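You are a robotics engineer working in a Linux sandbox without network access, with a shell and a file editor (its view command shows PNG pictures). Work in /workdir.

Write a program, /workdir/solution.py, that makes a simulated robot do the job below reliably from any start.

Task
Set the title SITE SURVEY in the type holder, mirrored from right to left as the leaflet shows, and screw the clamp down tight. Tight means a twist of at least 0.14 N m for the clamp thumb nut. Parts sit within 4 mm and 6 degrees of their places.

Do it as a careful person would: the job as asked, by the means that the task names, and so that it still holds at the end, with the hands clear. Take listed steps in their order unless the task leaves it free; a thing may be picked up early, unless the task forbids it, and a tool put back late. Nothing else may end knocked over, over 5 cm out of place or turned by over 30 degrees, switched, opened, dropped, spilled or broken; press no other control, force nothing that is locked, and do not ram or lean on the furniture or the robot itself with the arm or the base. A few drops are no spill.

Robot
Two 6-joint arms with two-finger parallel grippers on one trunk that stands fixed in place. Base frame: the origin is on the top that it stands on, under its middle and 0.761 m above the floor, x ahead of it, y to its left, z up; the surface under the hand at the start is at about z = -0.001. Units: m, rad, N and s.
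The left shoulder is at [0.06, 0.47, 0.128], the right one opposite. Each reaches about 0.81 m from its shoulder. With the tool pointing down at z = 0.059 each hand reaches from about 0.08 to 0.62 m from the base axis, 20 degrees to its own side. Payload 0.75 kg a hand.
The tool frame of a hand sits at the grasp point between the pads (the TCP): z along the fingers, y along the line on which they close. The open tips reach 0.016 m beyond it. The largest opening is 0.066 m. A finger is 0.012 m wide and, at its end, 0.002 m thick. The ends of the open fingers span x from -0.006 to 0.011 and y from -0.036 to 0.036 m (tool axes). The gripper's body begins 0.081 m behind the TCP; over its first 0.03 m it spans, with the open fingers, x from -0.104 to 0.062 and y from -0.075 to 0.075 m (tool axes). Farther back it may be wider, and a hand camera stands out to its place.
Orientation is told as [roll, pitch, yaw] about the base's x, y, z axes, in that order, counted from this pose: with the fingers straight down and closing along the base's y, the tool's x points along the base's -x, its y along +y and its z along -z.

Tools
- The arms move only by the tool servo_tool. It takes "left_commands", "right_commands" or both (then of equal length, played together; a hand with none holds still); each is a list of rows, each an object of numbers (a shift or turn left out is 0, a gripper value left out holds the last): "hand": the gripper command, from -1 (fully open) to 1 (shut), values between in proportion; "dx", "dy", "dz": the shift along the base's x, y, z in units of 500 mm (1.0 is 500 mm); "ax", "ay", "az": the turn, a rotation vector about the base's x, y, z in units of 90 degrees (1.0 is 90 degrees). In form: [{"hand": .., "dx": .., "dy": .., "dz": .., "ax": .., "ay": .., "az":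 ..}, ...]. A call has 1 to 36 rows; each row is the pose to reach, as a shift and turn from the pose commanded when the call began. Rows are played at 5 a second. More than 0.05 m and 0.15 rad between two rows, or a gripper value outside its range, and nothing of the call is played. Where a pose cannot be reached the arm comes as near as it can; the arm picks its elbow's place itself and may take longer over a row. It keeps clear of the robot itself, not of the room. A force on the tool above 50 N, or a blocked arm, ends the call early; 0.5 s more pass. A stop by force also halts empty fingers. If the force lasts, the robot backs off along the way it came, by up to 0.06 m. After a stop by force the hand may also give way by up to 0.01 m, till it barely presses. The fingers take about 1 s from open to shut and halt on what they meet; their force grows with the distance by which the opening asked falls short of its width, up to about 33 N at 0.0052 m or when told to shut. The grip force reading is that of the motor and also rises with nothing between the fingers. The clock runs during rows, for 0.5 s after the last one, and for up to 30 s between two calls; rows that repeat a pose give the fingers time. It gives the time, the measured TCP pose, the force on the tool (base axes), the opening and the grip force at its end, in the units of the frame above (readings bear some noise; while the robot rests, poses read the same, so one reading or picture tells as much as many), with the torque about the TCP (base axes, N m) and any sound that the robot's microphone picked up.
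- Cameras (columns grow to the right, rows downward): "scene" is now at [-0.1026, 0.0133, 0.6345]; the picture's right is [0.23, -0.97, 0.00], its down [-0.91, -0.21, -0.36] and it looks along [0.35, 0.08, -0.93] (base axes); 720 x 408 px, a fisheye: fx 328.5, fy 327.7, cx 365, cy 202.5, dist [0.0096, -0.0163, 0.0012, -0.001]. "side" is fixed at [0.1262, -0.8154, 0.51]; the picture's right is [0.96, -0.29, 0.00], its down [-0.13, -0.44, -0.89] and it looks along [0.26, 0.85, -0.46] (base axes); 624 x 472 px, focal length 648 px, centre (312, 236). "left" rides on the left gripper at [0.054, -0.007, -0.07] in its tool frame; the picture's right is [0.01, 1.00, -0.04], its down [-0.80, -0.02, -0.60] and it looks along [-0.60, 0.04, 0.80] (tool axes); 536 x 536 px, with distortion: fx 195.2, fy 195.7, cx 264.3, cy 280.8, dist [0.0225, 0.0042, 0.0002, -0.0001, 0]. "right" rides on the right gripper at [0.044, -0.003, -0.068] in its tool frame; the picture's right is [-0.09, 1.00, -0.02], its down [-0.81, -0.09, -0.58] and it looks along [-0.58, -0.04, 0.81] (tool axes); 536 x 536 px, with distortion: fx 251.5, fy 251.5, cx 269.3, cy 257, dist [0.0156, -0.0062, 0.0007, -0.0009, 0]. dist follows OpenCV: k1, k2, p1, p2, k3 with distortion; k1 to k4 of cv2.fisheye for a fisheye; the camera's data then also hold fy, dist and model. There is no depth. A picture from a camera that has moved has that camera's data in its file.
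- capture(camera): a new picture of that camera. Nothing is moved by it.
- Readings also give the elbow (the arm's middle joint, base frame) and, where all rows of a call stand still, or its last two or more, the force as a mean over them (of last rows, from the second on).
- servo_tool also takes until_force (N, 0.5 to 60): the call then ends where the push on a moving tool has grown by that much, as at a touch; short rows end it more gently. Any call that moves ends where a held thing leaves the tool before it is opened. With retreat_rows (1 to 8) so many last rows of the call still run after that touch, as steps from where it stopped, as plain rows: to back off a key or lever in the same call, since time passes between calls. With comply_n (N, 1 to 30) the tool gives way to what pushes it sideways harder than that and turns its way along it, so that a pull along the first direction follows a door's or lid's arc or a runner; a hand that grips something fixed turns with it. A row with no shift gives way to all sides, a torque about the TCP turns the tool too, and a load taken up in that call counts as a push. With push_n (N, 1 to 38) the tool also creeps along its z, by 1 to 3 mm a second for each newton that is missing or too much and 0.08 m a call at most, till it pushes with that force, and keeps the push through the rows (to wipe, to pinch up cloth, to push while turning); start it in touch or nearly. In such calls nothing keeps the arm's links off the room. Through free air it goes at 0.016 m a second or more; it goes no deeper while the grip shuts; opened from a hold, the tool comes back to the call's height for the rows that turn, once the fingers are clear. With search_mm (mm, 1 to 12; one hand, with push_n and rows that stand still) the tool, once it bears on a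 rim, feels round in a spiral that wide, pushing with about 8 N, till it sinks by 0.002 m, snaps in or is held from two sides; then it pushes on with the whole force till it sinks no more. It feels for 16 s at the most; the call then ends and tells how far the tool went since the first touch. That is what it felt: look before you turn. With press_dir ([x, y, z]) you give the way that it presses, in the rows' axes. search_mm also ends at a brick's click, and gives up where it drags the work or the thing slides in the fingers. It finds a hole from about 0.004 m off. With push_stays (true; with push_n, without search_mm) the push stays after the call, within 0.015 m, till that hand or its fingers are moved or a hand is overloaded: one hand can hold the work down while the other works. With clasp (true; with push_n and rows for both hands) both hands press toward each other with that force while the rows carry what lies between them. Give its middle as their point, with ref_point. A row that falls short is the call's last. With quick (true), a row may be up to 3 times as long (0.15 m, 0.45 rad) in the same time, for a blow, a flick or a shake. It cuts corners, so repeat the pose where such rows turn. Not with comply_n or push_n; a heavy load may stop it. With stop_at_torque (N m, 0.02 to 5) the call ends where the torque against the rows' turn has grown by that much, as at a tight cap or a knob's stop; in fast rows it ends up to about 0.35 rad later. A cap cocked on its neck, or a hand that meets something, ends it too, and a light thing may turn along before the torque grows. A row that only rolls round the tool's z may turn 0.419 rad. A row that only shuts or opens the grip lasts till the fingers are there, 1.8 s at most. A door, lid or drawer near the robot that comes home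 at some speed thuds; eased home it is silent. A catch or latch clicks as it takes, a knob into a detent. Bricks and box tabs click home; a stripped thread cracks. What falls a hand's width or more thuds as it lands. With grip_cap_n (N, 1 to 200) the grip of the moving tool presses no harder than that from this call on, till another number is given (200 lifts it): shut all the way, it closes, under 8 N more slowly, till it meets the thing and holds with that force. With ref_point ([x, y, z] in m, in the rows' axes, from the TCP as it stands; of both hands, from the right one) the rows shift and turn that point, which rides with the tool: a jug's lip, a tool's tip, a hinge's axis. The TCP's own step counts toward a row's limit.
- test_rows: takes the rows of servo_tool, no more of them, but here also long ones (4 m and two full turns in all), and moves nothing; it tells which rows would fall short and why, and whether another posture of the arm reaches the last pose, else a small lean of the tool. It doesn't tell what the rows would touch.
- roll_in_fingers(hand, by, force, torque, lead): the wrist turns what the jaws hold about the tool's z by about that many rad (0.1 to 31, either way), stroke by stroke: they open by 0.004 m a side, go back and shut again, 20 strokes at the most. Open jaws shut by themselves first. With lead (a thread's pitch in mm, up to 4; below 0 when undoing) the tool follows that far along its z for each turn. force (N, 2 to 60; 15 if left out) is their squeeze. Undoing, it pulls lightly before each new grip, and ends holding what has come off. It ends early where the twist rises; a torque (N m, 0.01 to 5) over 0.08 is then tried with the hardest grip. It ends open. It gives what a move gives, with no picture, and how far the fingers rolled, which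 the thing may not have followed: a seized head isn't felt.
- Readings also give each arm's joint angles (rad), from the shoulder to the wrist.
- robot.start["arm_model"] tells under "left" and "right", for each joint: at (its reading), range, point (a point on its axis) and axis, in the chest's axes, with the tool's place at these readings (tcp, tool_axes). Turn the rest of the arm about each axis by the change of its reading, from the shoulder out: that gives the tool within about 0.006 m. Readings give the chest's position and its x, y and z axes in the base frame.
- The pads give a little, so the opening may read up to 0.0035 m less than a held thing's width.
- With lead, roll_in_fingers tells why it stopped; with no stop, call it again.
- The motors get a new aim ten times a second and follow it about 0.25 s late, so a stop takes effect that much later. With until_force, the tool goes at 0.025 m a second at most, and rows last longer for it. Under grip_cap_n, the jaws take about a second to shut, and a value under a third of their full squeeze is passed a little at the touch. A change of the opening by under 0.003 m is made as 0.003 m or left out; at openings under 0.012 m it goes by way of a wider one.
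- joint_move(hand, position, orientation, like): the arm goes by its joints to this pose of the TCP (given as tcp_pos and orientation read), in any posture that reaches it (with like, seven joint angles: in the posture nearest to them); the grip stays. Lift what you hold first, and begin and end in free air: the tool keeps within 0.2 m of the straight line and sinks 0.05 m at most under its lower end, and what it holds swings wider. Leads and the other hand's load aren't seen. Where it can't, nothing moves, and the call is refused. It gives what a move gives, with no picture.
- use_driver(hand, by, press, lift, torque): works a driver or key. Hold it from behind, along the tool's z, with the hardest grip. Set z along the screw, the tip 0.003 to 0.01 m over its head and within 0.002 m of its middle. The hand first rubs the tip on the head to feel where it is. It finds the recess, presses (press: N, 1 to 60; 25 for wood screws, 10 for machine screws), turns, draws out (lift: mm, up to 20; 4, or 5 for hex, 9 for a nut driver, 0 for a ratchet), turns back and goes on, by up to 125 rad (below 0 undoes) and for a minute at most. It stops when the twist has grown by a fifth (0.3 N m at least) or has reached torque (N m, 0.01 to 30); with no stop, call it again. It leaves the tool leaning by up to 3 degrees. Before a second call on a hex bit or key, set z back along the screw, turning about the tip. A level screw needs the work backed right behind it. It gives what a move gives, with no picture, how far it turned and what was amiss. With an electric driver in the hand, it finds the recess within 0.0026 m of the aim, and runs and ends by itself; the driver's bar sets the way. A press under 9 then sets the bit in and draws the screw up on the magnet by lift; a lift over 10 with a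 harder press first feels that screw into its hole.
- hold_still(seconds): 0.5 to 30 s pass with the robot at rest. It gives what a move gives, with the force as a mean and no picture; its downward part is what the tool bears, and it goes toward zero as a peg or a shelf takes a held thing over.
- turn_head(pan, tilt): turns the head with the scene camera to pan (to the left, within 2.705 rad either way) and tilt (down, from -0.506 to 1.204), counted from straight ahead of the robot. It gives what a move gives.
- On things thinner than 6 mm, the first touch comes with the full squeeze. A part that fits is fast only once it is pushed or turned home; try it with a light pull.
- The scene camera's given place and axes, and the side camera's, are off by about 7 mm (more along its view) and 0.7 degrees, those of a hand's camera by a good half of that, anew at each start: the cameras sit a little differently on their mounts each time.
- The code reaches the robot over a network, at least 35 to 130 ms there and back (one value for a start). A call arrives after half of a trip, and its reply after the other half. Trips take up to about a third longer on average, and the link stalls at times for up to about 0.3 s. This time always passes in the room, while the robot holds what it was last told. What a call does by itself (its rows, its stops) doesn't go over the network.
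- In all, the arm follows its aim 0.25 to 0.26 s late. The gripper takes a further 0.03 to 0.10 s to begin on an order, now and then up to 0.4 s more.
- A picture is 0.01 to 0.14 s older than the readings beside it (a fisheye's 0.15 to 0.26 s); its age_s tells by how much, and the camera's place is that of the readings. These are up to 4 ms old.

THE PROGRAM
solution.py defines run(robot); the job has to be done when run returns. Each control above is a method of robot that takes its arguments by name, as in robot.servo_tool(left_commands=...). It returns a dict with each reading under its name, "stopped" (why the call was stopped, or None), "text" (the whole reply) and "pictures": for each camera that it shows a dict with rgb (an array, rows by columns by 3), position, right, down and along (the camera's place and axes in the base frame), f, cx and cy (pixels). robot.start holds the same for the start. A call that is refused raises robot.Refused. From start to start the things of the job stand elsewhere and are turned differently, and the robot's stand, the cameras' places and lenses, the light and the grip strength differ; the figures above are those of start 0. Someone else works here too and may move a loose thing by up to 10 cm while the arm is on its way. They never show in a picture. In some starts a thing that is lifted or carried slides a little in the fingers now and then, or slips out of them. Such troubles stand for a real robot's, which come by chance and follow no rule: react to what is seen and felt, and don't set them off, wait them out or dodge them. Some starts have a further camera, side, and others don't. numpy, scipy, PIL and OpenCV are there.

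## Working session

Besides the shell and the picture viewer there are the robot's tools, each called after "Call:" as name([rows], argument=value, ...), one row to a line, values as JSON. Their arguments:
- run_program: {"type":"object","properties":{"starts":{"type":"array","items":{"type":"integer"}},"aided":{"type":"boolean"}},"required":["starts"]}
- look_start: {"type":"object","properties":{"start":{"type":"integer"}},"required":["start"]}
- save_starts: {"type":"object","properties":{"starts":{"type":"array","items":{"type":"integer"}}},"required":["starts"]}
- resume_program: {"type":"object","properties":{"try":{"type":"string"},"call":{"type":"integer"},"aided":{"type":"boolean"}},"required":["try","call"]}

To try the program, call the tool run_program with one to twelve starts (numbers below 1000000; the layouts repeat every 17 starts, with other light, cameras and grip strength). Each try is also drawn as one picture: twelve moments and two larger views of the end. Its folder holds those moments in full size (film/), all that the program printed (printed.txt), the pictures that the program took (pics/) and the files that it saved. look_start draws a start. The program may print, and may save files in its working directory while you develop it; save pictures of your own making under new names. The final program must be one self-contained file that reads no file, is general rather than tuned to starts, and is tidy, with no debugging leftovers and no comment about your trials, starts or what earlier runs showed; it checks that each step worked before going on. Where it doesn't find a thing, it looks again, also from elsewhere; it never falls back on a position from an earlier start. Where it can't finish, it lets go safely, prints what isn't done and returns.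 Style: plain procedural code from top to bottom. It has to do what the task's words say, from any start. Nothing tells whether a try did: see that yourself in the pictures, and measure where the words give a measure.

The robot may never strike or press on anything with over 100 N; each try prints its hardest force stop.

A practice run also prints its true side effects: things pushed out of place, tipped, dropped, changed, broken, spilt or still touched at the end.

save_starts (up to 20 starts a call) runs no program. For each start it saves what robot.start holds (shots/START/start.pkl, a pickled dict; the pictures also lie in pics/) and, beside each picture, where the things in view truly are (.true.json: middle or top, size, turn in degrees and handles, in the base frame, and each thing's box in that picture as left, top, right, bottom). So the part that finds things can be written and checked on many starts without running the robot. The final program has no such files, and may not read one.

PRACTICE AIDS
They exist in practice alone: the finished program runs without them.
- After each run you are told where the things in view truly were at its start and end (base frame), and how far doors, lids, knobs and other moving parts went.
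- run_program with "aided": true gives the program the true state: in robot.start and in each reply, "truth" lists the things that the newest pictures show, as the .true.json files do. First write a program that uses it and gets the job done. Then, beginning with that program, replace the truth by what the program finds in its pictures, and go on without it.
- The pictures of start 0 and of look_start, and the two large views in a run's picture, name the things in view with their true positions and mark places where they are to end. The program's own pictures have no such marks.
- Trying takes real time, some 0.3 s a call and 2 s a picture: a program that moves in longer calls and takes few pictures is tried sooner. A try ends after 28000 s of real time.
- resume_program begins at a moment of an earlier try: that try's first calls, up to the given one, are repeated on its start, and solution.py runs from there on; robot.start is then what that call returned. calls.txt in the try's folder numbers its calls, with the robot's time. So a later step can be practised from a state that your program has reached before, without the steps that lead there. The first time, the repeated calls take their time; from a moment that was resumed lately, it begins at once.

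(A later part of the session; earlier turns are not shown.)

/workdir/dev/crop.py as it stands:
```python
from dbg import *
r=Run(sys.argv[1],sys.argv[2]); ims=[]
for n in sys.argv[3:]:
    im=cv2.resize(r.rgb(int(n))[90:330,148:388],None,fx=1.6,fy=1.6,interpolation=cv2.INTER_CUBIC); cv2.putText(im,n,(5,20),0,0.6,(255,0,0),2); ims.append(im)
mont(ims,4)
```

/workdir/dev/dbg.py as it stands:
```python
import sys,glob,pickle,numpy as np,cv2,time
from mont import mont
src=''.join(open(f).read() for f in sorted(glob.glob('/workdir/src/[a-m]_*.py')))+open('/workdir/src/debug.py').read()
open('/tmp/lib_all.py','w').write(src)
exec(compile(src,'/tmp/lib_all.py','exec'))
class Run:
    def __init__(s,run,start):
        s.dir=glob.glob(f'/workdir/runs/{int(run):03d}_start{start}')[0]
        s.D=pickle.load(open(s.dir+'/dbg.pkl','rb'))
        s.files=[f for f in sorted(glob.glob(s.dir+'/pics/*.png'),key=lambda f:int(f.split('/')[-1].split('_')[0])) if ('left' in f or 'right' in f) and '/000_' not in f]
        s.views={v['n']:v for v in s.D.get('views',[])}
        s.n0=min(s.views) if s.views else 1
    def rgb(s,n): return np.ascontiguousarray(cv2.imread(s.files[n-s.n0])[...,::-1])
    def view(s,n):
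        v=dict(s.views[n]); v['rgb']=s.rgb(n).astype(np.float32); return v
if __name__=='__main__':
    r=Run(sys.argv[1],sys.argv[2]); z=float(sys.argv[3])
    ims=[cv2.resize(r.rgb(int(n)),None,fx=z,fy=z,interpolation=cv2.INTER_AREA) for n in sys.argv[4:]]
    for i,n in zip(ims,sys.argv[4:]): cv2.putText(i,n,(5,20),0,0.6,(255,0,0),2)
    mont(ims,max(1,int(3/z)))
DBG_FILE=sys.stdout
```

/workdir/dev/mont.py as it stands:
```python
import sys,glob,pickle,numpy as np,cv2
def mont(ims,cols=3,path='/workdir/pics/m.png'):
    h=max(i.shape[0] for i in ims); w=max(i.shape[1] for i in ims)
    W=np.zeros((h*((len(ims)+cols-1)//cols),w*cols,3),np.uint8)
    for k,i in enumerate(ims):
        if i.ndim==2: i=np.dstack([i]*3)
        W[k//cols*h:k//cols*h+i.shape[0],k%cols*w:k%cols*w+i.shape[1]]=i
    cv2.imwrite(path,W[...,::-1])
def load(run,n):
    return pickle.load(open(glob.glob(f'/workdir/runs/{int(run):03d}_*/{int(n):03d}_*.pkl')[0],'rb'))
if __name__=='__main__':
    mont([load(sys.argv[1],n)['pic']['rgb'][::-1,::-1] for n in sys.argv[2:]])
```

```bash
cd /workdir && W=150 ./lg 19 2 | awk -F'[][ ]' '($2>=22 && $2<=24) || ($2>=86 && $2<=101)'; echo; W=150 ./lg 19 1 | awk -F'[][ ]' '($2>=15 && $2<=19)';echo;  W=150 ./lg 19 3 | awk -F'[][ ]' '($2>=47 && $2<=50) || ($2>=85 && $2<=98)'; cd dev; python3 crop.py 19 2 23 24 91 92 93 98 99 100
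```

```text
[22 84] inspect [-230 -332 6.] None
[22 84] checkpoint 53
[22 84] MOVE 'S' right cost -0.1 lean [0 0.] opening 37.0 [-146.82 57.18 11.6] to [10.43 -74.96 21.]
[23 93] relocate 'S' 0.778 [0 0.3 0 0 0 -1.8]
[24 100] relocate 'S' 0.795 [0.1 0.4 0 0 0 0.7]
[24 108] gripped 0.0 21.0 5.8
[24 108] MISHAP the fingers did not close on the part 'S'
[86 375] refit 0.806 [0.1 -0.4 0 0 0 0.]
[86 375] SET 'E' 0.802 [0 0 0.6 -0.9 -1.2 -0.4] y -35.762 TRUE e [-1 -0.4 -0.7] yaw 0 tilt 0
[86 375] checkpoint 258
[86 375] MOVE ' ' right cost 0.342 lean [8 8.] opening 37.0 [-150.06 170.87 9.4] to [10.65 -24.1 18.8]
[87 384] relocate ' ' 0.815 [0 0 0 0 0 0.9]
[88 385] relocate ' ' 0.749 [0.2 0.1 0 0 0 -0.4]
[88 393] gripped 20.094 21.0 18.0
[89 393] seat 0.689 [-3.6 -0.2 4.6 0.2 -0.1 0.2] moved [-1.8 -1.1 0 0 0 -0.]
[90 399] hold 0.672 [-0.1 0 -0.4 0 0.3 -0.] at [11.4 -19.2 50.3 -0.4 -0.3 -0.1] gap 19.2 TRUE word spacer [-0.7 -1.6 3.1] yaw 179 tilt 0
[91 401] hold 0.769 [0.1 0 -0.1 0 -0.3 0.1] at [9 -19.8 34.2 0.5 -0.2 -0.1] gap 19.2 TRUE word spacer [-0.5 -2.1 3.5] yaw 179 tilt 1
[91 401] refit 0.745 [0.2 -0.4 0 0 0 0.]
[91 404] step [-2.4 3.1 4.3 0 0.2 -0.4] [1.2, 1.4, 2.3]
[91 404] step [-0.1 2.6 3.9 -0.3 0.3 -0.1] [-12.0, -13.0, -0.8]
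[91 405] step [-0.1 3.2 -2.8 -0.2 0.3 -0.] [4.2, 7.3, 9.9]
[91 407] step [-0.7 1.5 0.3 0.6 -0.2 0.4] [11.9, 16.7, -1.9]
[93 414] refit 0.779 [0.1 -0.4 0 0 0 0.]
[93 414] SET ' ' 0.661 [-0.3 3 1.1 0.2 -1.2 2.1] y -20.651 TRUE word spacer [-0.7 -0.8 -1.1] yaw 181 tilt 0
[93 414] checkpoint 290
[93 414] MOVE ' ' right cost -0.08 lean [1.17 0.] opening 37.0 [10.31 -21.08 19.92] to [10.62 -24.1 18.8]
[94 419] relocate ' ' 0.644 [0.5 0 0 0 0 -1.6]
[95 420] relocate ' ' 0.56 [-0.6 -0.3 0 0 0 1.3]
[95 422] gripped 20.091 21.0 17.6
[96 422] seat 0.656 [-1 1.1 -0.9 0.3 -0.6 3.7] moved [-1 -0.9 0 -0.1 0 -3.4]
[97 424] hold 0.588 [-0.3 -0.4 -0.2 0.4 -0.3 -0.5] at [9.3 -21.5 56.3 0.3 -0.4 0.7] gap 19.2 TRUE word spacer [0.3 -0.4 -0.8] yaw 182 tilt 1
[98 426] hold 0.629 [0 0.3 0 0.1 -0.3 -0.2] at [7.8 -22.1 30.4 0.2 0.2 -0.1] gap 19.2 TRUE word spacer [0.7 0.2 -1.1] yaw 182 tilt 1
[98 426] refit 0.832 [0.2 -0.4 0 0 0 0.]
[98 428] step [0.1 4.8 10.4 0.5 -0.8 -0.] [-5.1, -6.8, 4.4]
[98 429] step [1.3 5.9 10.8 0.3 -0.6 0.2] [-9.3, -8.5, 3.5]
[98 430] step [2.4 7 10.6 0.9 -0.8 0.1] [2.3, 5.3, 15.1]
[98 432] step [2.2 6.1 10.3 1.4 -1.2 0.6] [6.2, 10.2, 8.2]
[100 439] refit 0.768 [0.2 -0.4 0 0 0 0.]
[100 439] SET ' ' 0.46 [-0.7 0.3 2.3 -0.5 0.5 0.3] y -23.33 TRUE word spacer [-6.7 6 0.9] yaw 185 tilt 75
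[100 439] checkpoint 313
[100 439] MOVE ' ' right cost -0.088 lean [0.7 0.] opening 37.0 [10.03 -23.77 21.08] to [10.71 -24.1 18.8]
[101 444] relocate ' ' 0.525 [-0.1 -2.8 0 0 0 5.3]
[101 444] MISHAP the part ' ' is no longer where it was

[15 62] seat 0.878 [0.5 0 -4.6 -0.3 0.1 -0.1] moved [0.2 2.1 0 0 0 0.]
[16 72] hold 0.801 [-0.1 -0.1 0.1 0.3 -0.3 -0.2] at [8 -70 61.1 0 -0.4 0.1] gap 18.5 TRUE s [0.5 -0.4 0.5] yaw 0 tilt 0
[17 74] hold 0.845 [-0.1 0.1 0.1 -0.1 0 0.2] at [6.6 -71.1 30 0.2 0.4 -0.3] gap 18.5 TRUE s [0.8 -0.3 0.2] yaw 0 tilt 1
[17 74] refit 0.842 [0 0 0 0 0 0.]
[17 76] step [-3 3.9 3.2 0.1 0 0.] [1.2, -1.0, 3.4]
[17 77] step [0 2.4 3.5 0.2 0.3 -0.2] [-3.2, 3.3, 0.3]
[17 78] step [0.3 2.4 1.7 0 0.1 -0.2] [2.3, -4.4, 7.5]
[17 79] step [0.3 1.6 1.4 0.5 0.2 0.2] [-9.3, 16.2, 4.1]
[19 87] refit 0.842 [0.2 -0.5 0 0 0 0.1]
[19 87] SET 'S' 0.84 [-0.1 2.1 0.4 0.6 -1.3 -0.8] y -72.819 TRUE s [-1.3 -0.3 0.2] yaw -1 tilt 0
[19 87] checkpoint 62
[19 87] MOVE 'S' left cost -0.075 lean [1.42 0.] opening 37.0 [10.78 -73.33 21.42] to [10.85 -75.41 21.]

[47 210] hold 0.829 [-0.3 0 0.1 0 -0.2 0.1] at [8.1 -32 56.7 0 0.2 -0.] gap 19.6 TRUE e [-0.2 0.6 0.7] yaw 0 tilt 0
[48 213] hold 0.826 [-0.1 0 0.4 0.1 -0.3 -0.] at [8.4 -32.7 32.7 -0.4 0.2 0.1] gap 19.6 TRUE e [-0.4 0.3 1.2] yaw 0 tilt 0
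[48 213] refit 0.717 [0.4 -0.7 0 0 0 0.2]
[48 214] step [-3 3.1 5.1 -0.2 0.2 -0.] [11.4, 17.1, -0.8]
[48 215] step [-0.2 3.8 3.8 0 0.3 0.2] [-10.9, -12.9, -2.1]
[48 216] step [0 4.1 0.1 0.3 0.1 0.2] [6.5, 11.8, 5.9]
[48 217] step [-0.2 -0.5 0.1 0.4 0 0.5] [5.6, 9.9, -1.9]
[50 223] refit 0.772 [0.3 0 0 0 0 0.1]
[50 223] SET 'E' 0.867 [-0.4 2.1 0.6 -0.2 0.2 -0.4] y -33.566 TRUE e [-0.4 0.2 -0.] yaw 0 tilt 0
[50 223] checkpoint 159
[50 223] MOVE 'E' left cost 0.135 lean [4.18 4.] opening 37.0 [10.41 -33.5 21.57] to [10.85 -35.56 21.]
[85 395] refit 0.779 [0.4 -0.4 0 0 0 0.1]
[85 395] SET 'R' 0.806 [-0.4 0.8 0.6 -0.8 -0.8 -0.7] y 23.088 TRUE r [-0.4 0.4 -0.] yaw 0 tilt 0
[85 395] checkpoint 286
[85 395] MOVE 'V' right cost 0.0 lean [0 0.] opening 37.0 [51.14 -147.26 11.6] to [-140 -110 11.6]
[86 404] relocate 'V' 0.915 [0.1 -0.1 0 0 0 -0.9]
[87 405] relocate 'V' 0.878 [-0.1 -0.1 0 0 0 0.7]
[87 407] gripped 20.104 21.0 18.1
[88 407] seat 0.824 [0.9 0.2 -1.3 -0.9 0.3 -1.2] moved [0.6 2.2 0 -0.1 0 1.4]
[89 417] hold 0.876 [0 0 0 0 0 0.1] at [-139.9 -110.4 59.2 0.1 0 45.] gap 19.6 TRUE v [-1.1 1 0.3] yaw 44 tilt 0
[90 418] hold 0.884 [-0.1 0 0.1 0.1 0.1 0.1] at [-140.4 -110.5 19.5 0 0.3 44.9] gap 19.6 TRUE v [-0.6 1.1 -0.] yaw 44 tilt 0
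[90 420] down [-0.2 0.1 -0.2 -0.1 0.2 -0.1]
[90 420] down [-0.2 0.1 -0.2 -0.1 0.2 -0.1]
[90 420] down [-0.2 0.1 -0.2 -0.1 0.2 -0.1]
[91 423] relocate 'V' 0.898 [-0.3 -0.1 0 0 0 -0.3]
[91 423] MOVE 'V' left cost -0.041 lean [0 0.] opening 37.0 [-140.55 -110 11.6] to [10.81 39.98 21.]
[92 437] relocate 'V' 0.894 [0.1 -0.2 0 0 0 0.2]
[93 439] relocate 'V' 0.865 [0 0 0 0 0 -0.6]
[93 443] gripped 20.112 21.0 18.4
[94 443] seat 0.779 [1.2 0.3 -4.6 0.1 0.7 -0.4] moved [-0.3 1.6 0 0.2 -0.1 0.6]
[95 453] hold 0.802 [-0.1 0.1 0.1 0.3 -0.3 0.3] at [7.8 44.4 59 0.6 -0.2 -0.2] gap 19.6 TRUE v [0.1 0.3 0.5] yaw 0 tilt 1
[96 455] hold 0.846 [0 -0.1 0 0.3 -0.2 0.2] at [9 43.2 33.2 0.5 -0.5 -0.] gap 19.6 TRUE v [0 0.4 0.6] yaw 0 tilt 0
[96 455] refit 0.771 [0.2 -0.2 0 0 0 -0.]
[96 457] step [-2.2 2.5 5.9 -0.1 0 -0.3] [-0.7, -0.6, 2.2]
[96 458] step [-0.4 3.4 3.7 0.1 0.3 -0.1] [-10.0, 9.4, -0.5]
[96 459] step [-0.4 2.8 1.7 0 0.3 -0.3] [0.5, -3.0, 11.3]
[96 460] step [0.6 1.5 2.1 0.6 0.7 0.] [-11.9, 15.1, 5.7]
[98 467] refit 0.754 [0.3 -0.4 0 0 0 -0.1]
[98 467] SET 'V' 0.844 [-0.4 2.5 0.7 0 -1 0.1] y 42.871 TRUE v [-0.5 0.2 -0.2] yaw 0 tilt 0
[98 467] checkpoint 329
[98 467] MOVE 'V' left cost -0.083 lean [0.99 0.] opening 37.0 [10.51 42.47 21.71] to [10.9 39.94 21.]
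```

View /workdir/pics/m.png

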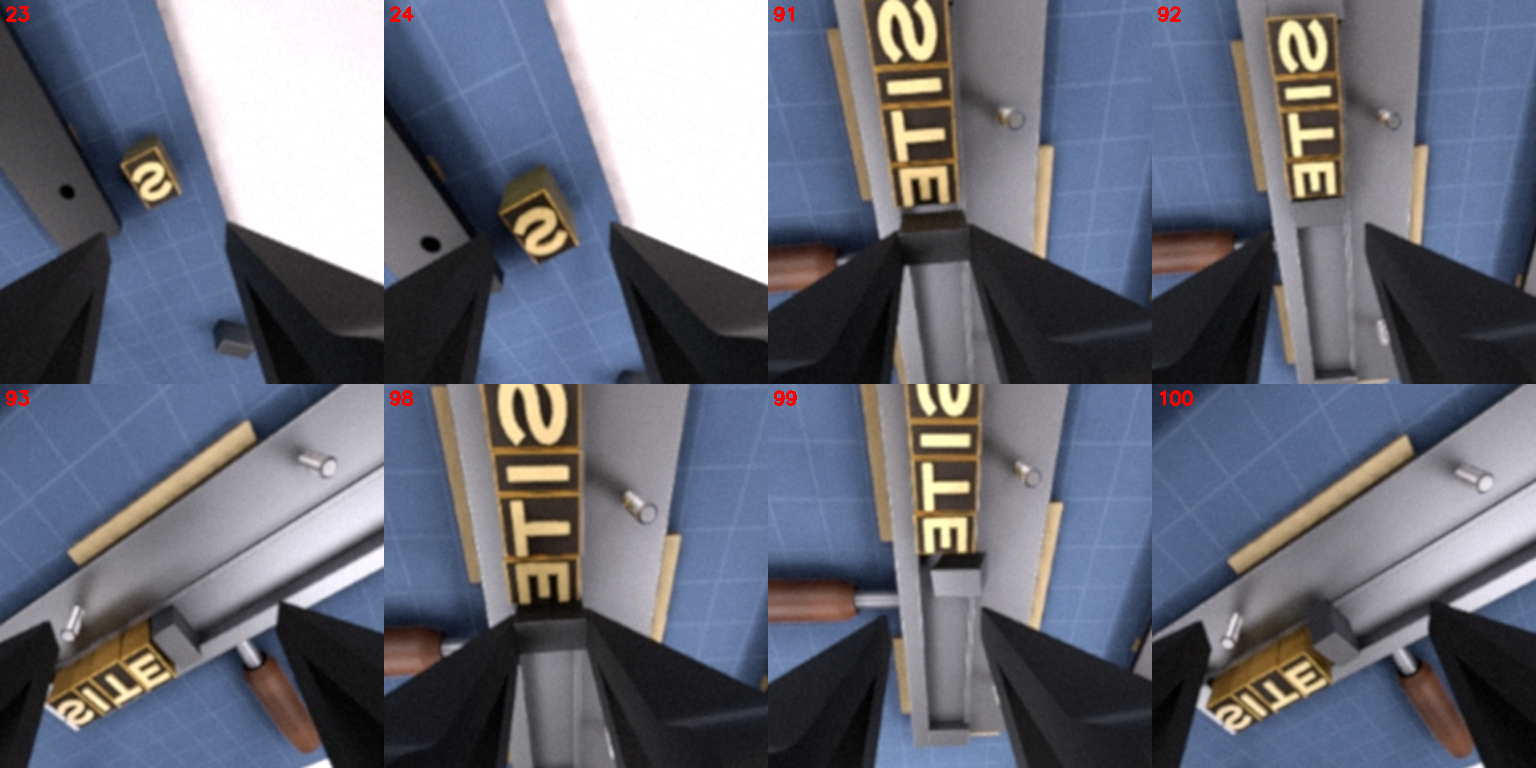

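```bash
cd /workdir/dev && cat > jl.py <<'E'
from dbg import *
r=Run(sys.argv[1],sys.argv[2])
for l in r.D['log']:
    if float(sys.argv[3])<=l['t']<=float(sys.argv[4]) and l['aim'] is not None:
        print('%.1f %s'%(l['t'],l['name'][0]), ' '.join('%.2f'%x for x in l['q']),'| lag',' '.join('%d'%x for x in 1000*(l['aim']-l['q'])),'| p',' '.join('%.1f'%(1000*x) for x in l['p']),'| g %.0f'%l['gap'],'f',' '.join('%d'%x for x in l['f']))
E
python3 jl.py 19 2 56 109; cd ..; grep -a REPLY runs/019*/log.txt | cut -c1-250 | head
```

```text
56.6 r 1.14 0.41 1.59 -0.02 1.16 -2.43 | lag 5 -4 -20 1 5 -8 | p 249.0 -67.3 56.8 | g 66 f -3 -9 -1
64.7 r 0.92 -0.34 2.53 -0.02 0.97 1.98 | lag -3 -11 0 -1 0 13 | p 181.0 -314.9 57.3 | g 66 f 2 5 -1
66.4 r 0.86 -0.45 2.61 -0.02 0.99 2.49 | lag 0 -11 0 -1 2 11 | p 173.7 -343.4 56.7 | g 66 f 1 5 0
68.0 r 0.87 -0.48 2.63 -0.02 1.00 2.18 | lag 67 -89 50 -5 31 -830 | p 167.8 -346.8 57.3 | g 66 f 4 4 0
71.2 r 0.80 -0.47 2.62 -0.01 1.00 2.16 | lag -20 -188 103 -9 80 -2161 | p 177.0 -352.5 56.7 | g 66 f 2 4 0
73.5 r 0.79 -0.41 2.59 -0.01 0.99 3.05 | lag -142 -153 90 -12 48 -3786 | p 184.5 -344.9 56.0 | g 66 f -4 -2 0
75.5 r 0.77 -0.42 2.59 -0.01 0.99 2.44 | lag -150 -163 98 -14 50 -3809 | p 187.3 -348.8 56.9 | g 66 f 0 2 -1
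77.2 r 0.76 -0.40 2.58 -0.00 0.98 3.05 | lag -31 -48 14 -9 17 -2013 | p 189.5 -346.3 55.5 | g 66 f -4 -2 -1
83.8 r 0.72 -0.42 2.58 -0.03 0.99 -0.45 | lag -57 -50 29 9 9 -2061 | p 197.5 -355.7 59.2 | g 66 f 3 4 0
91.9 r 1.20 0.66 1.11 -0.03 1.40 -0.08 | lag -1 -59 68 8 -35 -2021 | p 253.6 12.9 70.1 | g 35 f -4 -12 0
92.7 r 1.20 0.67 1.09 -0.03 1.41 -0.09 | lag -1 -68 83 10 -47 -2017 | p 254.5 14.8 69.6 | g 35 f -3 -9 -1
99.5 r 1.20 0.70 1.17 -0.03 1.29 -0.07 | lag -9 -65 87 8 -44 -2014 | p 256.7 14.3 31.0 | g 35 f 0 4 1
100.4 r 1.20 0.70 1.17 -0.03 1.29 -0.08 | lag -8 -79 91 5 -48 -2012 | p 256.4 15.1 30.7 | g 35 f 2 9 0
101.2 r 1.20 0.70 1.17 -0.03 1.28 -0.08 | lag -8 -85 88 9 -45 -2015 | p 256.4 14.5 29.1 | g 35 f 4 13 -1
102.0 r 1.20 0.70 1.17 -0.03 1.28 -0.08 | lag -7 -90 92 10 -52 -2017 | p 256.5 13.9 29.3 | g 35 f 1 4 -3
102.8 r 1.20 0.70 1.17 -0.03 1.28 -0.09 | lag -7 -94 95 13 -55 -2016 | p 256.5 14.0 29.3 | g 35 f 2 8 -3
103.6 r 1.20 0.69 1.18 -0.03 1.27 -0.09 | lag -7 -89 93 12 -46 -2018 | p 257.1 15.9 32.8 | g 35 f 4 12 0
104.3 r 1.20 0.69 1.18 -0.03 1.27 -0.10 | lag -8 -91 94 13 -49 -2015 | p 256.3 15.6 32.6 | g 35 f 2 6 -2
105.1 r 1.20 0.69 1.18 -0.02 1.27 -0.10 | lag -6 -90 95 9 -47 -2014 | p 256.7 16.4 34.0 | g 35 f 4 12 -1
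105.9 r 1.20 0.68 1.18 -0.02 1.27 -0.10 | lag -7 -88 93 11 -49 -2018 | p 256.4 15.9 35.6 | g 35 f 4 13 -2
107.9 r 1.20 0.68 1.18 -0.02 1.27 -0.10 | lag -7 -87 93 8 -51 -2013 | p 255.7 15.8 35.8 | g 0 f 1 4 -2
109.0 r 1.20 0.68 1.18 -0.02 1.27 -0.10 | lag -7 -87 93 8 -51 -2013 | p 255.7 15.8 35.8 | g 0 f 1 4 -2
runs/019_start1/log.txt:[73 319] REPLY None ["left hand out of reach, approached as far as the arm can: row 4 (row 4: the arm would meet the robot's body; short by 0.003 m and 0.14 rad)"]
runs/019_start1/log.txt:[74 322] REPLY None ["left hand out of reach, approached as far as the arm can: row 13 (row 13: the arm would meet the robot's body; short by 0.002 m and 0.122 rad)"]
runs/019_start1/log.txt:[75 324] REPLY None ['left hand out of reach, approached as far as the arm can: row 7 (row 7: joint 6 at its end (1 is at the shoulder); short by 0.002 m and 0.07 rad)']
runs/019_start1/log.txt:[76 328] REPLY None ['left hand out of reach, approached as far as the arm can: row 5 (row 5: joint 6 at its end (1 is at the shoulder); short by 0.001 m and 0.07 rad)']
runs/019_start2/log.txt:[18 68] REPLY None ["right hand out of reach, approached as far as the arm can: row 4 (row 4: the arm would meet the robot's body; short by 0.002 m and 0.087 rad)"]
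runs/019_start2/log.txt:[19 71] REPLY None ["right hand out of reach, approached as far as the arm can: row 13 (row 13: the arm would meet the robot's body; short by 0.002 m and 0.105 rad)"]
runs/019_start2/log.txt:[20 74] REPLY None ['right hand out of reach, approached as far as the arm can: row 7 (row 7: joint 6 at its end (1 is at the shoulder); short by 0.002 m and 0.087 rad)']
runs/019_start2/log.txt:[21 77] REPLY None ['right hand out of reach, approached as far as the arm can: row 5 (row 5: joint 6 at its end (1 is at the shoulder); short by 0.002 m and 0.052 rad)']
runs/019_start2/log.txt:[119 514] REPLY None ["right hand out of reach, approached as far as the arm can: row 3 (row 3: the arm would meet the robot's body; short by 0.003 m and 0.122 rad)"]
runs/019_start2/log.txt:[120 518] REPLY None ["right hand out of reach, approached as far as the arm can: row 13 (row 13: the arm would meet the robot's body; short by 0.001 m and 0.07 rad)"]
```

```bash
cd /workdir/dev && python3 jl.py 19 2 383 394; echo; python3 jl.py 19 1 40 63; echo;  python3 jl.py 19 3 436 444
```

```text
383.9 r 1.28 0.97 0.54 -0.09 1.50 -2.69 | lag 5 6 -48 -2 18 -5 | p 248.8 107.2 69.4 | g 36 f -4 -17 -2
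385.2 r 1.28 1.02 0.60 -0.09 1.43 -2.70 | lag -4 -11 -14 0 -6 -5 | p 246.9 104.3 17.9 | g 36 f -5 -18 0
386.1 r 1.28 1.02 0.57 -0.09 1.44 -2.69 | lag -1 -23 -23 0 3 6 | p 249.7 108.5 26.6 | g 36 f -3 -8 -3
387.0 r 1.28 1.03 0.58 -0.09 1.43 -2.69 | lag -2 -25 -8 0 1 -1 | p 248.2 108.5 23.6 | g 36 f 1 5 0
387.8 r 1.28 1.03 0.57 -0.09 1.44 -2.69 | lag -1 -24 -21 -4 1 -2 | p 248.8 108.6 26.4 | g 36 f 0 -2 -1
388.5 r 1.28 1.02 0.57 -0.09 1.44 -2.69 | lag -1 -20 -6 -2 -2 7 | p 249.2 108.1 26.5 | g 36 f 1 5 0
389.3 r 1.28 1.02 0.57 -0.09 1.44 -2.69 | lag -2 -24 -1 4 -6 -1 | p 249.1 108.1 25.9 | g 36 f 3 11 0
390.1 r 1.28 1.03 0.57 -0.09 1.44 -2.70 | lag -1 -25 1 2 -8 0 | p 249.1 108.0 25.8 | g 36 f -2 -8 0
390.9 r 1.28 1.02 0.60 -0.09 1.42 -2.68 | lag -1 -19 -28 -1 13 3 | p 248.1 107.1 20.0 | g 36 f 4 15 0
391.6 r 1.28 1.03 0.57 -0.09 1.44 -2.69 | lag -2 -26 -17 -4 -1 -4 | p 248.6 108.4 26.1 | g 36 f -3 -9 -2
393.2 r 1.28 1.03 0.56 -0.09 1.45 -2.69 | lag -1 -27 -5 -2 -10 -2 | p 249.4 108.7 29.4 | g 19 f -4 -12 -2

44.8 r 0.12 -0.39 1.95 0.00 1.58 0.12 | lag -7 0 -15 -4 -1 -4 | p 300.2 -439.9 231.9 | g 66 f -6 0 -3
52.2 l 1.13 0.88 0.70 -0.00 1.60 -2.11 | lag 4 3 -43 2 15 -11 | p 298.8 -36.9 68.0 | g 34 f -7 15 -1
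53.7 l 1.12 0.92 0.78 0.00 1.50 -2.10 | lag -5 -7 -2 0 -4 3 | p 302.1 -34.6 24.5 | g 34 f 0 -1 2
54.7 l 1.12 0.92 0.77 0.01 1.50 -2.10 | lag 0 -22 -17 1 -1 -11 | p 302.8 -38.1 28.0 | g 34 f -3 7 -2
55.5 l 1.12 0.92 0.77 0.00 1.51 -2.11 | lag 0 -20 0 0 -4 -9 | p 302.5 -35.8 28.2 | g 34 f 3 -6 0
56.4 l 1.12 0.92 0.77 0.00 1.51 -2.11 | lag 0 -21 2 3 -11 -3 | p 302.3 -35.8 28.0 | g 34 f 0 2 1
57.2 l 1.12 0.92 0.77 0.00 1.51 -2.11 | lag 0 -21 3 3 -13 -3 | p 302.3 -35.8 28.0 | g 34 f -1 3 1
58.1 l 1.12 0.92 0.77 0.00 1.51 -2.11 | lag 0 -22 5 4 -15 -3 | p 302.4 -35.9 28.0 | g 34 f -3 7 0
58.9 l 1.12 0.92 0.78 0.01 1.49 -2.11 | lag 0 -20 -3 0 0 -2 | p 302.4 -37.6 26.0 | g 34 f 3 -9 0
59.7 l 1.12 0.92 0.77 0.01 1.50 -2.11 | lag 0 -22 -13 -1 -3 -2 | p 302.7 -38.3 28.7 | g 34 f -4 8 -1
60.6 l 1.12 0.92 0.79 0.00 1.49 -2.11 | lag 0 -20 -15 0 4 4 | p 301.9 -35.4 22.8 | g 34 f 0 -1 0
62.2 l 1.12 0.91 0.80 0.00 1.48 -2.11 | lag 0 -15 -24 0 11 4 | p 302.2 -35.0 22.8 | g 18 f 6 -14 2

437.3 l 1.23 0.86 0.72 0.02 1.56 -2.70 | lag 5 -7 -21 1 6 -5 | p 246.0 -66.8 78.1 | g 36 f -5 16 -1
438.7 l 1.23 0.87 0.84 0.02 1.42 -2.70 | lag 1 -1 -19 2 10 5 | p 245.8 -66.0 34.9 | g 36 f 0 0 1
439.7 l 1.23 0.87 0.84 0.02 1.42 -2.70 | lag 0 -23 -7 5 0 -9 | p 245.7 -66.4 33.0 | g 36 f 2 -9 0
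440.5 l 1.23 0.87 0.83 0.02 1.43 -2.71 | lag -1 -18 -15 6 0 -4 | p 245.8 -67.5 37.5 | g 36 f -4 10 -1
441.2 l 1.23 0.88 0.83 0.02 1.43 -2.71 | lag -1 -9 -10 5 0 1 | p 245.1 -66.7 33.1 | g 36 f -2 7 1
442.9 l 1.23 0.88 0.83 0.02 1.43 -2.71 | lag -1 -10 -19 4 2 1 | p 244.2 -65.1 29.2 | g 20 f -2 7 0
```

```bash
cd /workdir && ls && wc -l src/*.py && cat src/a_geom.py src/b_move.py
```

```text
__pycache__
dev
lg
mk.sh
mkres.sh
old
overview.py
pics
runs
shots
solution.py
src
start0
sub.py
  186 src/a_geom.py
  136 src/b_move.py
  217 src/c_cam.py
  246 src/d_shape.py
   60 src/debug.py
  191 src/e_find.py
  163 src/f_plan.py
  193 src/g_handle.py
  196 src/h_clamp.py
   73 src/i_main.py
   47 src/x_collect.py
   10 src/x_fric.py
   14 src/x_main.py
   21 src/x_shape.py
    7 src/x_t1.py
    7 src/x_t2.py
   30 src/x_t3.py
 1797 total
"""Sets the title SITE SURVEY in the type holder and screws the clamp down.

Lengths are millimetres and poses are 4 x 4 matrices. The work is laid out in the frame of the
mat: x away from the robot, y to its left, z up, scaled so that a grid square is 20 wide. The
grid tells where a hand camera truly is, and each picture refines the calibration of its arm.
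"""
import functools
import itertools

import cv2
import numpy as np
from scipy.spatial.transform import Rotation

# The robot.
SHOULDER = np.array([60.0, 470.0, 128.0])
UPPER_ARM, FOREARM, HAND, CRANK = np.hypot(60, 300), 300.0, 200.0, np.arctan2(60, 300)
JOINT_LOW = np.array([-1.0, -1.3, 0.42, -1.5, 0.35, -2.95])
JOINT_HIGH = np.array([2.0, 1.15, 2.8, 1.5, 2.13, 2.95])
JOINT_SCATTER = np.array([2.0, 3.0, 4.0, 2.2, 3.7, 2.5]) / 1000
# Lag of each joint behind its command: constant, by load, by direction, by both. Learnt on the way.
USUAL_LAG = np.array([[0, 0, 6, 0], [0, -18, 0, 11], [0, -11, 7, 0], [0, 0, 2, 0], [0, 0, 1, 0], [0, 0, 6, 0]]) / 1000
LAG_SPREAD = np.array([[2, 0, 3, 0], [3, 4, 2, 3], [3, 3, 3, 0], [3, 0, 2, 0], [3, 8, 1, 0], [2, 0, 3, 0]]) / 1000
TOOL_DOWN = np.diag([-1.0, 1.0, -1.0])
FULL_GAP = 66.0

# The mat.
PITCH = 20.0
MAT_X, MAT_Y, MAT_THICKNESS = (-170.0, 170.0), (-400.0, 400.0), 6.0
EX, EY, EZ = np.eye(3)
HALF_TURN = np.diag([-1.0, -1, 1, 1])


class Failure(Exception):
    """A step could not be done."""


class Mishap(Failure):
    """A step went wrong, but may be tried again."""


# ---------------------------------------------------------------- geometry

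def turn(vector):
    return cv2.Rodrigues(np.asarray(vector, float))[0]


def turn_vector(matrix):
    return Rotation.from_matrix(matrix[:3, :3]).as_rotvec()


def pose(position=(0, 0, 0), axes=np.eye(3)):
    result = np.eye(4)
    result[:3, :3], result[:3, 3] = axes, position
    return result


def inverse(frame):
    return pose(-frame[:3, :3].T @ frame[:3, 3], frame[:3, :3].T)


def apply(frame, points):
    return np.asarray(points, float) @ frame[:3, :3].T + frame[:3, 3]


def shifted(frame, shift):
    return pose(frame[:3, 3] + shift, frame[:3, :3])


def unit(vectors):
    return vectors / (np.linalg.norm(vectors, axis=-1, keepdims=True) + 1e-12)


def yaw_of(frame):
    return np.arctan2(frame[1, 0], frame[0, 0])


def tilt_of(frame):
    return np.arccos(np.clip(frame[2, 2], -1, 1))


# ---------------------------------------------------------------- arm model

def shoulder_of(arm):
    return SHOULDER * [1, arm['side'], 1]


def forward(arm, q):
    """Tool pose in the base frame at the joint angles q."""
    way = -arm['side'] * EZ
    swing = turn(q[0] * way)
    fore = swing @ turn((q[1] + q[2]) * EY)
    wrist = shoulder_of(arm) + UPPER_ARM * swing @ turn((q[1] + CRANK) * EY)[:, 2] + FOREARM * fore[:, 2]
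    axes = fore @ turn(q[3] * way) @ turn(q[4] * EY) @ turn(q[5] * way)
    return pose(wrist + HAND * axes[:, 2], axes)


def backward(arm, tool):
    """Joint angles for a tool pose in the base frame; the elbow is straight if it is too far."""
    wrist = tool[:3, 3] - HAND * tool[:3, 2] - shoulder_of(arm)
    bend = np.arccos(np.clip((wrist @ wrist - UPPER_ARM ** 2 - FOREARM ** 2) / (2 * UPPER_ARM * FOREARM), -1, 1))
    swing = np.arctan2(wrist[1], wrist[0])
    upper = (np.arctan2(np.hypot(wrist[0], wrist[1]), wrist[2])
             - np.arctan2(FOREARM * np.sin(bend), UPPER_ARM + FOREARM * np.cos(bend)))
    rest = (turn(swing * EZ) @ turn((upper + bend) * EY)).T @ tool[:3, :3]
    way = -arm['side']
    return np.array([way * swing, upper - CRANK, bend + CRANK, way * np.arctan2(rest[1, 2], rest[0, 2]),
                     tilt_of(rest), way * np.arctan2(rest[2, 1], -rest[2, 0])])


# A calibration holds the mat's origin, yaw and scale, the joints' offsets and sag, and the
# error of the camera's mount.
ORIGIN, YAW, SCALE, OFFSETS, SAG, MOUNT_SHIFT, MOUNT_TURN = (
    slice(0, 3), 3, 4, slice(5, 11), slice(11, 14), slice(14, 17), slice(17, 20))
CALIBRATION_SPREAD = np.r_[30, 30, 12, 0.06, 0.04, 0.005, 0.01, 0.01, 0.04, 0.07, 0.04,
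                           [0.005] * 3, [5] * 3, [0.008] * 3]
MAT_SLIDE = np.r_[1, 1, 0, 0.004, np.zeros(16)]


def joint_errors(q, cal):
    levers = np.sin([q[1] + CRANK, q[1] + q[2], q[1] + q[2] + q[4]]) * cal[SAG]
    return cal[OFFSETS] + [0, levers[0], levers[1], 0, levers[2], 0]


def base_to_mat(frame, cal):
    axes = turn(-cal[YAW] * EZ)
    return pose(axes @ (frame[:3, 3] - cal[ORIGIN]) / cal[SCALE], axes @ frame[:3, :3])


def tool_pose(arm, q=None):
    """Where the tool truly is on the mat when its joints read q."""
    q = arm['q'] if q is None else q
    return base_to_mat(forward(arm, q + joint_errors(q, arm['cal'])), arm['cal'])


def mount_of(arm, cal):
    return pose(arm['mount'][:3, 3] + cal[MOUNT_SHIFT], turn(cal[MOUNT_TURN]) @ arm['mount'][:3, :3])


def camera_pose(arm, q, cal):
    return base_to_mat(forward(arm, q + joint_errors(q, cal)) @ mount_of(arm, cal), cal)


def joints_for(arm, tool):
    """The joint readings at which the tool truly has this pose on the mat."""
    cal = arm['cal']
    axes = turn(cal[YAW] * EZ)
    q = backward(arm, pose(cal[ORIGIN] + cal[SCALE] * axes @ tool[:3, 3], axes @ tool[:3, :3]))
    return q - joint_errors(q, cal)


def joint_margin(arm, tool):
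    """How far the nearest joint stays from its limit; below zero the pose is out of reach."""
    q = joints_for(arm, tool)
    return min((q - JOINT_LOW).min(), (JOINT_HIGH - q).min())


def within_reach(arm, tool):
    """The tool pose, leaned away from the shoulder as far as the arm's length asks."""
    outward = unit((tool[:3, 3] - base_to_mat(pose(shoulder_of(arm)), arm['cal'])[:3, 3]) * [1, 1, 0])
    for _ in range(40):
        if joints_for(arm, tool)[2] >= JOINT_LOW[2]:
            break
        tool = pose(tool[:3, 3], turn(0.02 * np.cross(outward, EZ)) @ tool[:3, :3])
    return tool


def refine_calibration(arm, misfit, limit=25, drift=0):
    """One step of an iterated Kalman filter; misfit(cal) gives errors in units of their noise, and
    the mat may have slid by `drift`. Errors with a mean square over the limit are not believed."""
    prior, cal, cov = arm['cal'], arm['cal'], arm['cal_cov'] + np.diag((drift * MAT_SLIDE) ** 2)
    for _ in range(3):
        error = misfit(cal)
        steps = np.diag(CALIBRATION_SPREAD * 1e-3)
        slope = np.array([(misfit(cal + step) - error) / step.sum() for step in steps]).T
        spread = slope @ cov @ slope.T + np.eye(len(error))
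        gain = cov @ slope.T @ np.linalg.inv(spread)
        surprise = error + slope @ (prior - cal)
        cal = prior - gain @ surprise
    DEBUG('grid chi', drift, surprise @ np.linalg.solve(spread, surprise) / len(error))
    if surprise @ np.linalg.solve(spread, surprise) > limit * len(error):
        return False
    keep = np.eye(len(cal)) - gain @ slope
    arm['cal'], arm['cal_cov'] = cal, keep @ cov @ keep.T + gain @ gain.T
    return True


# ---------------------------------------------------------------- moving

def note(arm, reply):
    """Takes this arm's readings from a reply."""
    name = arm['name']
    axes = Rotation.from_euler('xyz', reply[name + '_orientation']).as_matrix() @ TOOL_DOWN
    arm['q'] = backward(arm, pose(1000 * np.array(reply[name + '_tcp_pos']), axes))
    arm['gap'] = 1000 * reply[name + '_finger_gap']
    arm['reply'] = reply
    DEBUG_note(arm, reply)
    return reply


def joint_move(arm, q):
    """Moves by the joints, after which the commanded pose is known exactly."""
    tool = forward(arm, q)
    angles = Rotation.from_matrix(tool[:3, :3] @ TOOL_DOWN).as_euler('xyz')
    reply = arm['robot'].joint_move(hand=arm['name'], position=(tool[:3, 3] / 1000).tolist(),
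                                    orientation=angles.tolist(), like=np.insert(q, 2, 0).tolist())
    arm['aim'] = q
    note(arm, reply)


def play(arm, aims, gap=None, **options):
    """Plays commanded joint angles as rows."""
    stations, aims = [arm['aim']] + list(aims), []
    for before, after in zip(stations, stations[1:]):
        step = inverse(forward(arm, before)) @ forward(arm, after)
        most = 0.44 if options.get('quick') else 0.146
        parts = int(max(np.linalg.norm(step[:3, 3]) / 48, max(np.linalg.norm(turn_vector(step)), abs(after[5] - before[5])) / most)) + 1
        aims += [before + (after - before) * (i + 1) / parts for i in range(parts)]
    for first in range(0, len(aims), 36):
        start, rows = forward(arm, arm['aim']), []
        for q in aims[first:first + 36]:
            tool = forward(arm, q)
            values = np.r_[(tool[:3, 3] - start[:3, 3]) / 500, turn_vector(tool @ inverse(start)) / (np.pi / 2)]
            rows.append(dict(zip(('dx', 'dy', 'dz', 'ax', 'ay', 'az'), values.tolist())))
            if gap is not None:
                rows[-1]['hand'] = float(np.clip(1 - 2 * gap / FULL_GAP, -1, 1))
        reply = arm['robot'].servo_tool(**{arm['name'] + '_commands': rows}, **options)
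        arm['aim'] = q
        note(arm, reply)
        if reply['stopped']:
            arm['aim'] = arm['q']
            raise Mishap('the %s arm was stopped: %s' % (arm['name'], reply['stopped']))


def path(arm, start, goal, speed):
    """Joint angles along a straight line of the tool between two postures."""
    a, b = tool_pose(arm, start), tool_pose(arm, goal)
    swing = np.linalg.norm(a[:3, 2] - b[:3, 2]) + abs(goal[5] - start[5]) + 0.5 * abs(goal[0] - start[0])
    count = int(np.ceil(max(np.linalg.norm(b[:3, 3] - a[:3, 3]) / speed, swing / 0.13, 1)))
    result = []
    for share in np.arange(1, count) / count:
        rough = tool_pose(arm, start + share * (goal - start))
        blend = a + share * (b - a)
        axes = turn(np.cross(rough[:3, 2], unit(blend[:3, 2]))) @ rough[:3, :3]
        q = joints_for(arm, within_reach(arm, pose(blend[:3, 3], axes)))
        q[5] = start[5] + share * (goal[5] - start[5])
        result.append(q)
    return result + [goal]


def friction_terms(q, ways):
    """For each joint, the terms on which its lag behind the command depends: load and direction."""
    fore = np.sin(q[1] + q[2])
    load = np.array([0, 0.6 * (np.sin(q[1] + CRANK) + fore), fore, 0, np.sin(q[1] + q[2] + q[4]), 0])
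    return np.c_[np.ones(6), load, ways, ways * load]


def aim_for(arm, q, ways):
    """The command under which joints moving these ways come to rest at q."""
    return q + (friction_terms(q, ways) * arm['lag']).sum(1)


def learn_friction(arm, ways, distance):
    """Updates the estimate of the joints' lag after a move through free air."""
    terms = friction_terms(arm['q'], ways)
    arm['lag_cov'][:, 0, 0] += (0.0004 + 0.00001 * min(distance, 100)) ** 2
    for joint in np.flatnonzero(np.abs(ways) > 0.9):
        cov, term = arm['lag_cov'][joint], terms[joint]
        gain = cov @ term / (term @ cov @ term + JOINT_SCATTER[joint] ** 2)
        error = arm['aim'][joint] - arm['q'][joint] - term @ arm['lag'][joint]
        arm['lag'][joint] += gain * np.clip(error, -0.015, 0.015)
        cov -= np.outer(gain, term @ cov)


def go(arm, *tools, speed=35, gap=None, free=True):
    """Moves the tool in straight lines, by `speed` per row; `free` says that nothing will be touched."""
    distance = np.linalg.norm(tools[-1][:3, 3] - tool_pose(arm)[:3, 3])
    stations = [arm['q']]
    for tool in tools:
        goal = joints_for(arm, within_reach(arm, tool))
        stations += path(arm, stations[-1], goal, speed)
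    ways = [np.clip((after - before) / 0.002, -1, 1) for before, after in zip(stations, stations[1:])]
    aims = [aim_for(arm, q, way) for q, way in zip(stations[1:], ways)]
    if np.abs(goal - stations[-2]).max() > 0.04:
        aims[-1:] = [aims[-1] + share * (stations[-2] - goal) for share in (0.3, 0.06, 0)]
    play(arm, aims, gap)
    if free:
        learn_friction(arm, ways[-1], distance)


def offset(frame, goal):
    """The shift and the turn that bring a frame to the goal."""
    return np.r_[goal[:3, 3] - frame[:3, 3], turn_vector(goal @ inverse(frame))]


def nudge(arm, tool, free=True, gap=None):
    """One small move toward a pose. Sticky joints that are near enough are left at rest."""
    now, weights = tool_pose(arm), np.r_[1, 1, 1, 60, 60, 100]
    slope = np.array([weights * offset(now, tool_pose(arm, arm['q'] + step)) for step in 1e-4 * np.eye(6)]).T / 1e-4
    wanted = slope @ (joints_for(arm, tool) - arm['q'])
    choices = []
    for swing, upper, fore, roll in np.ndindex(2, 2, 2, 2):
        moving = np.array([swing, upper, fore, 1, 1, roll])
        change = moving * np.linalg.lstsq(slope * moving, wanted, rcond=None)[0]
        choices.append((np.sum((slope @ change - wanted) ** 2) + np.sum((slope * moving * JOINT_SCATTER) ** 2) / 4,
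                        change))
    change = min(choices, key=lambda choice: choice[0])[1]
    play(arm, [aim_for(arm, arm['q'] + change, np.sign(change))], gap)
    if free:
        learn_friction(arm, np.sign(change), 0)


def settle(arm, tool, tolerance=(1.0, 1.0, 1.0), tries=8):
    """Corrects the tool in free air till it is within the tolerance along each axis of the mat."""
    for k in range(tries):
        error = offset(tool_pose(arm), tool)
        DEBUG_settle(k, error)
        if (np.abs(error) < np.r_[tolerance, 0.02, 0.02, 0.012]).all():
            return True
        nudge(arm, tool)
    return False
```

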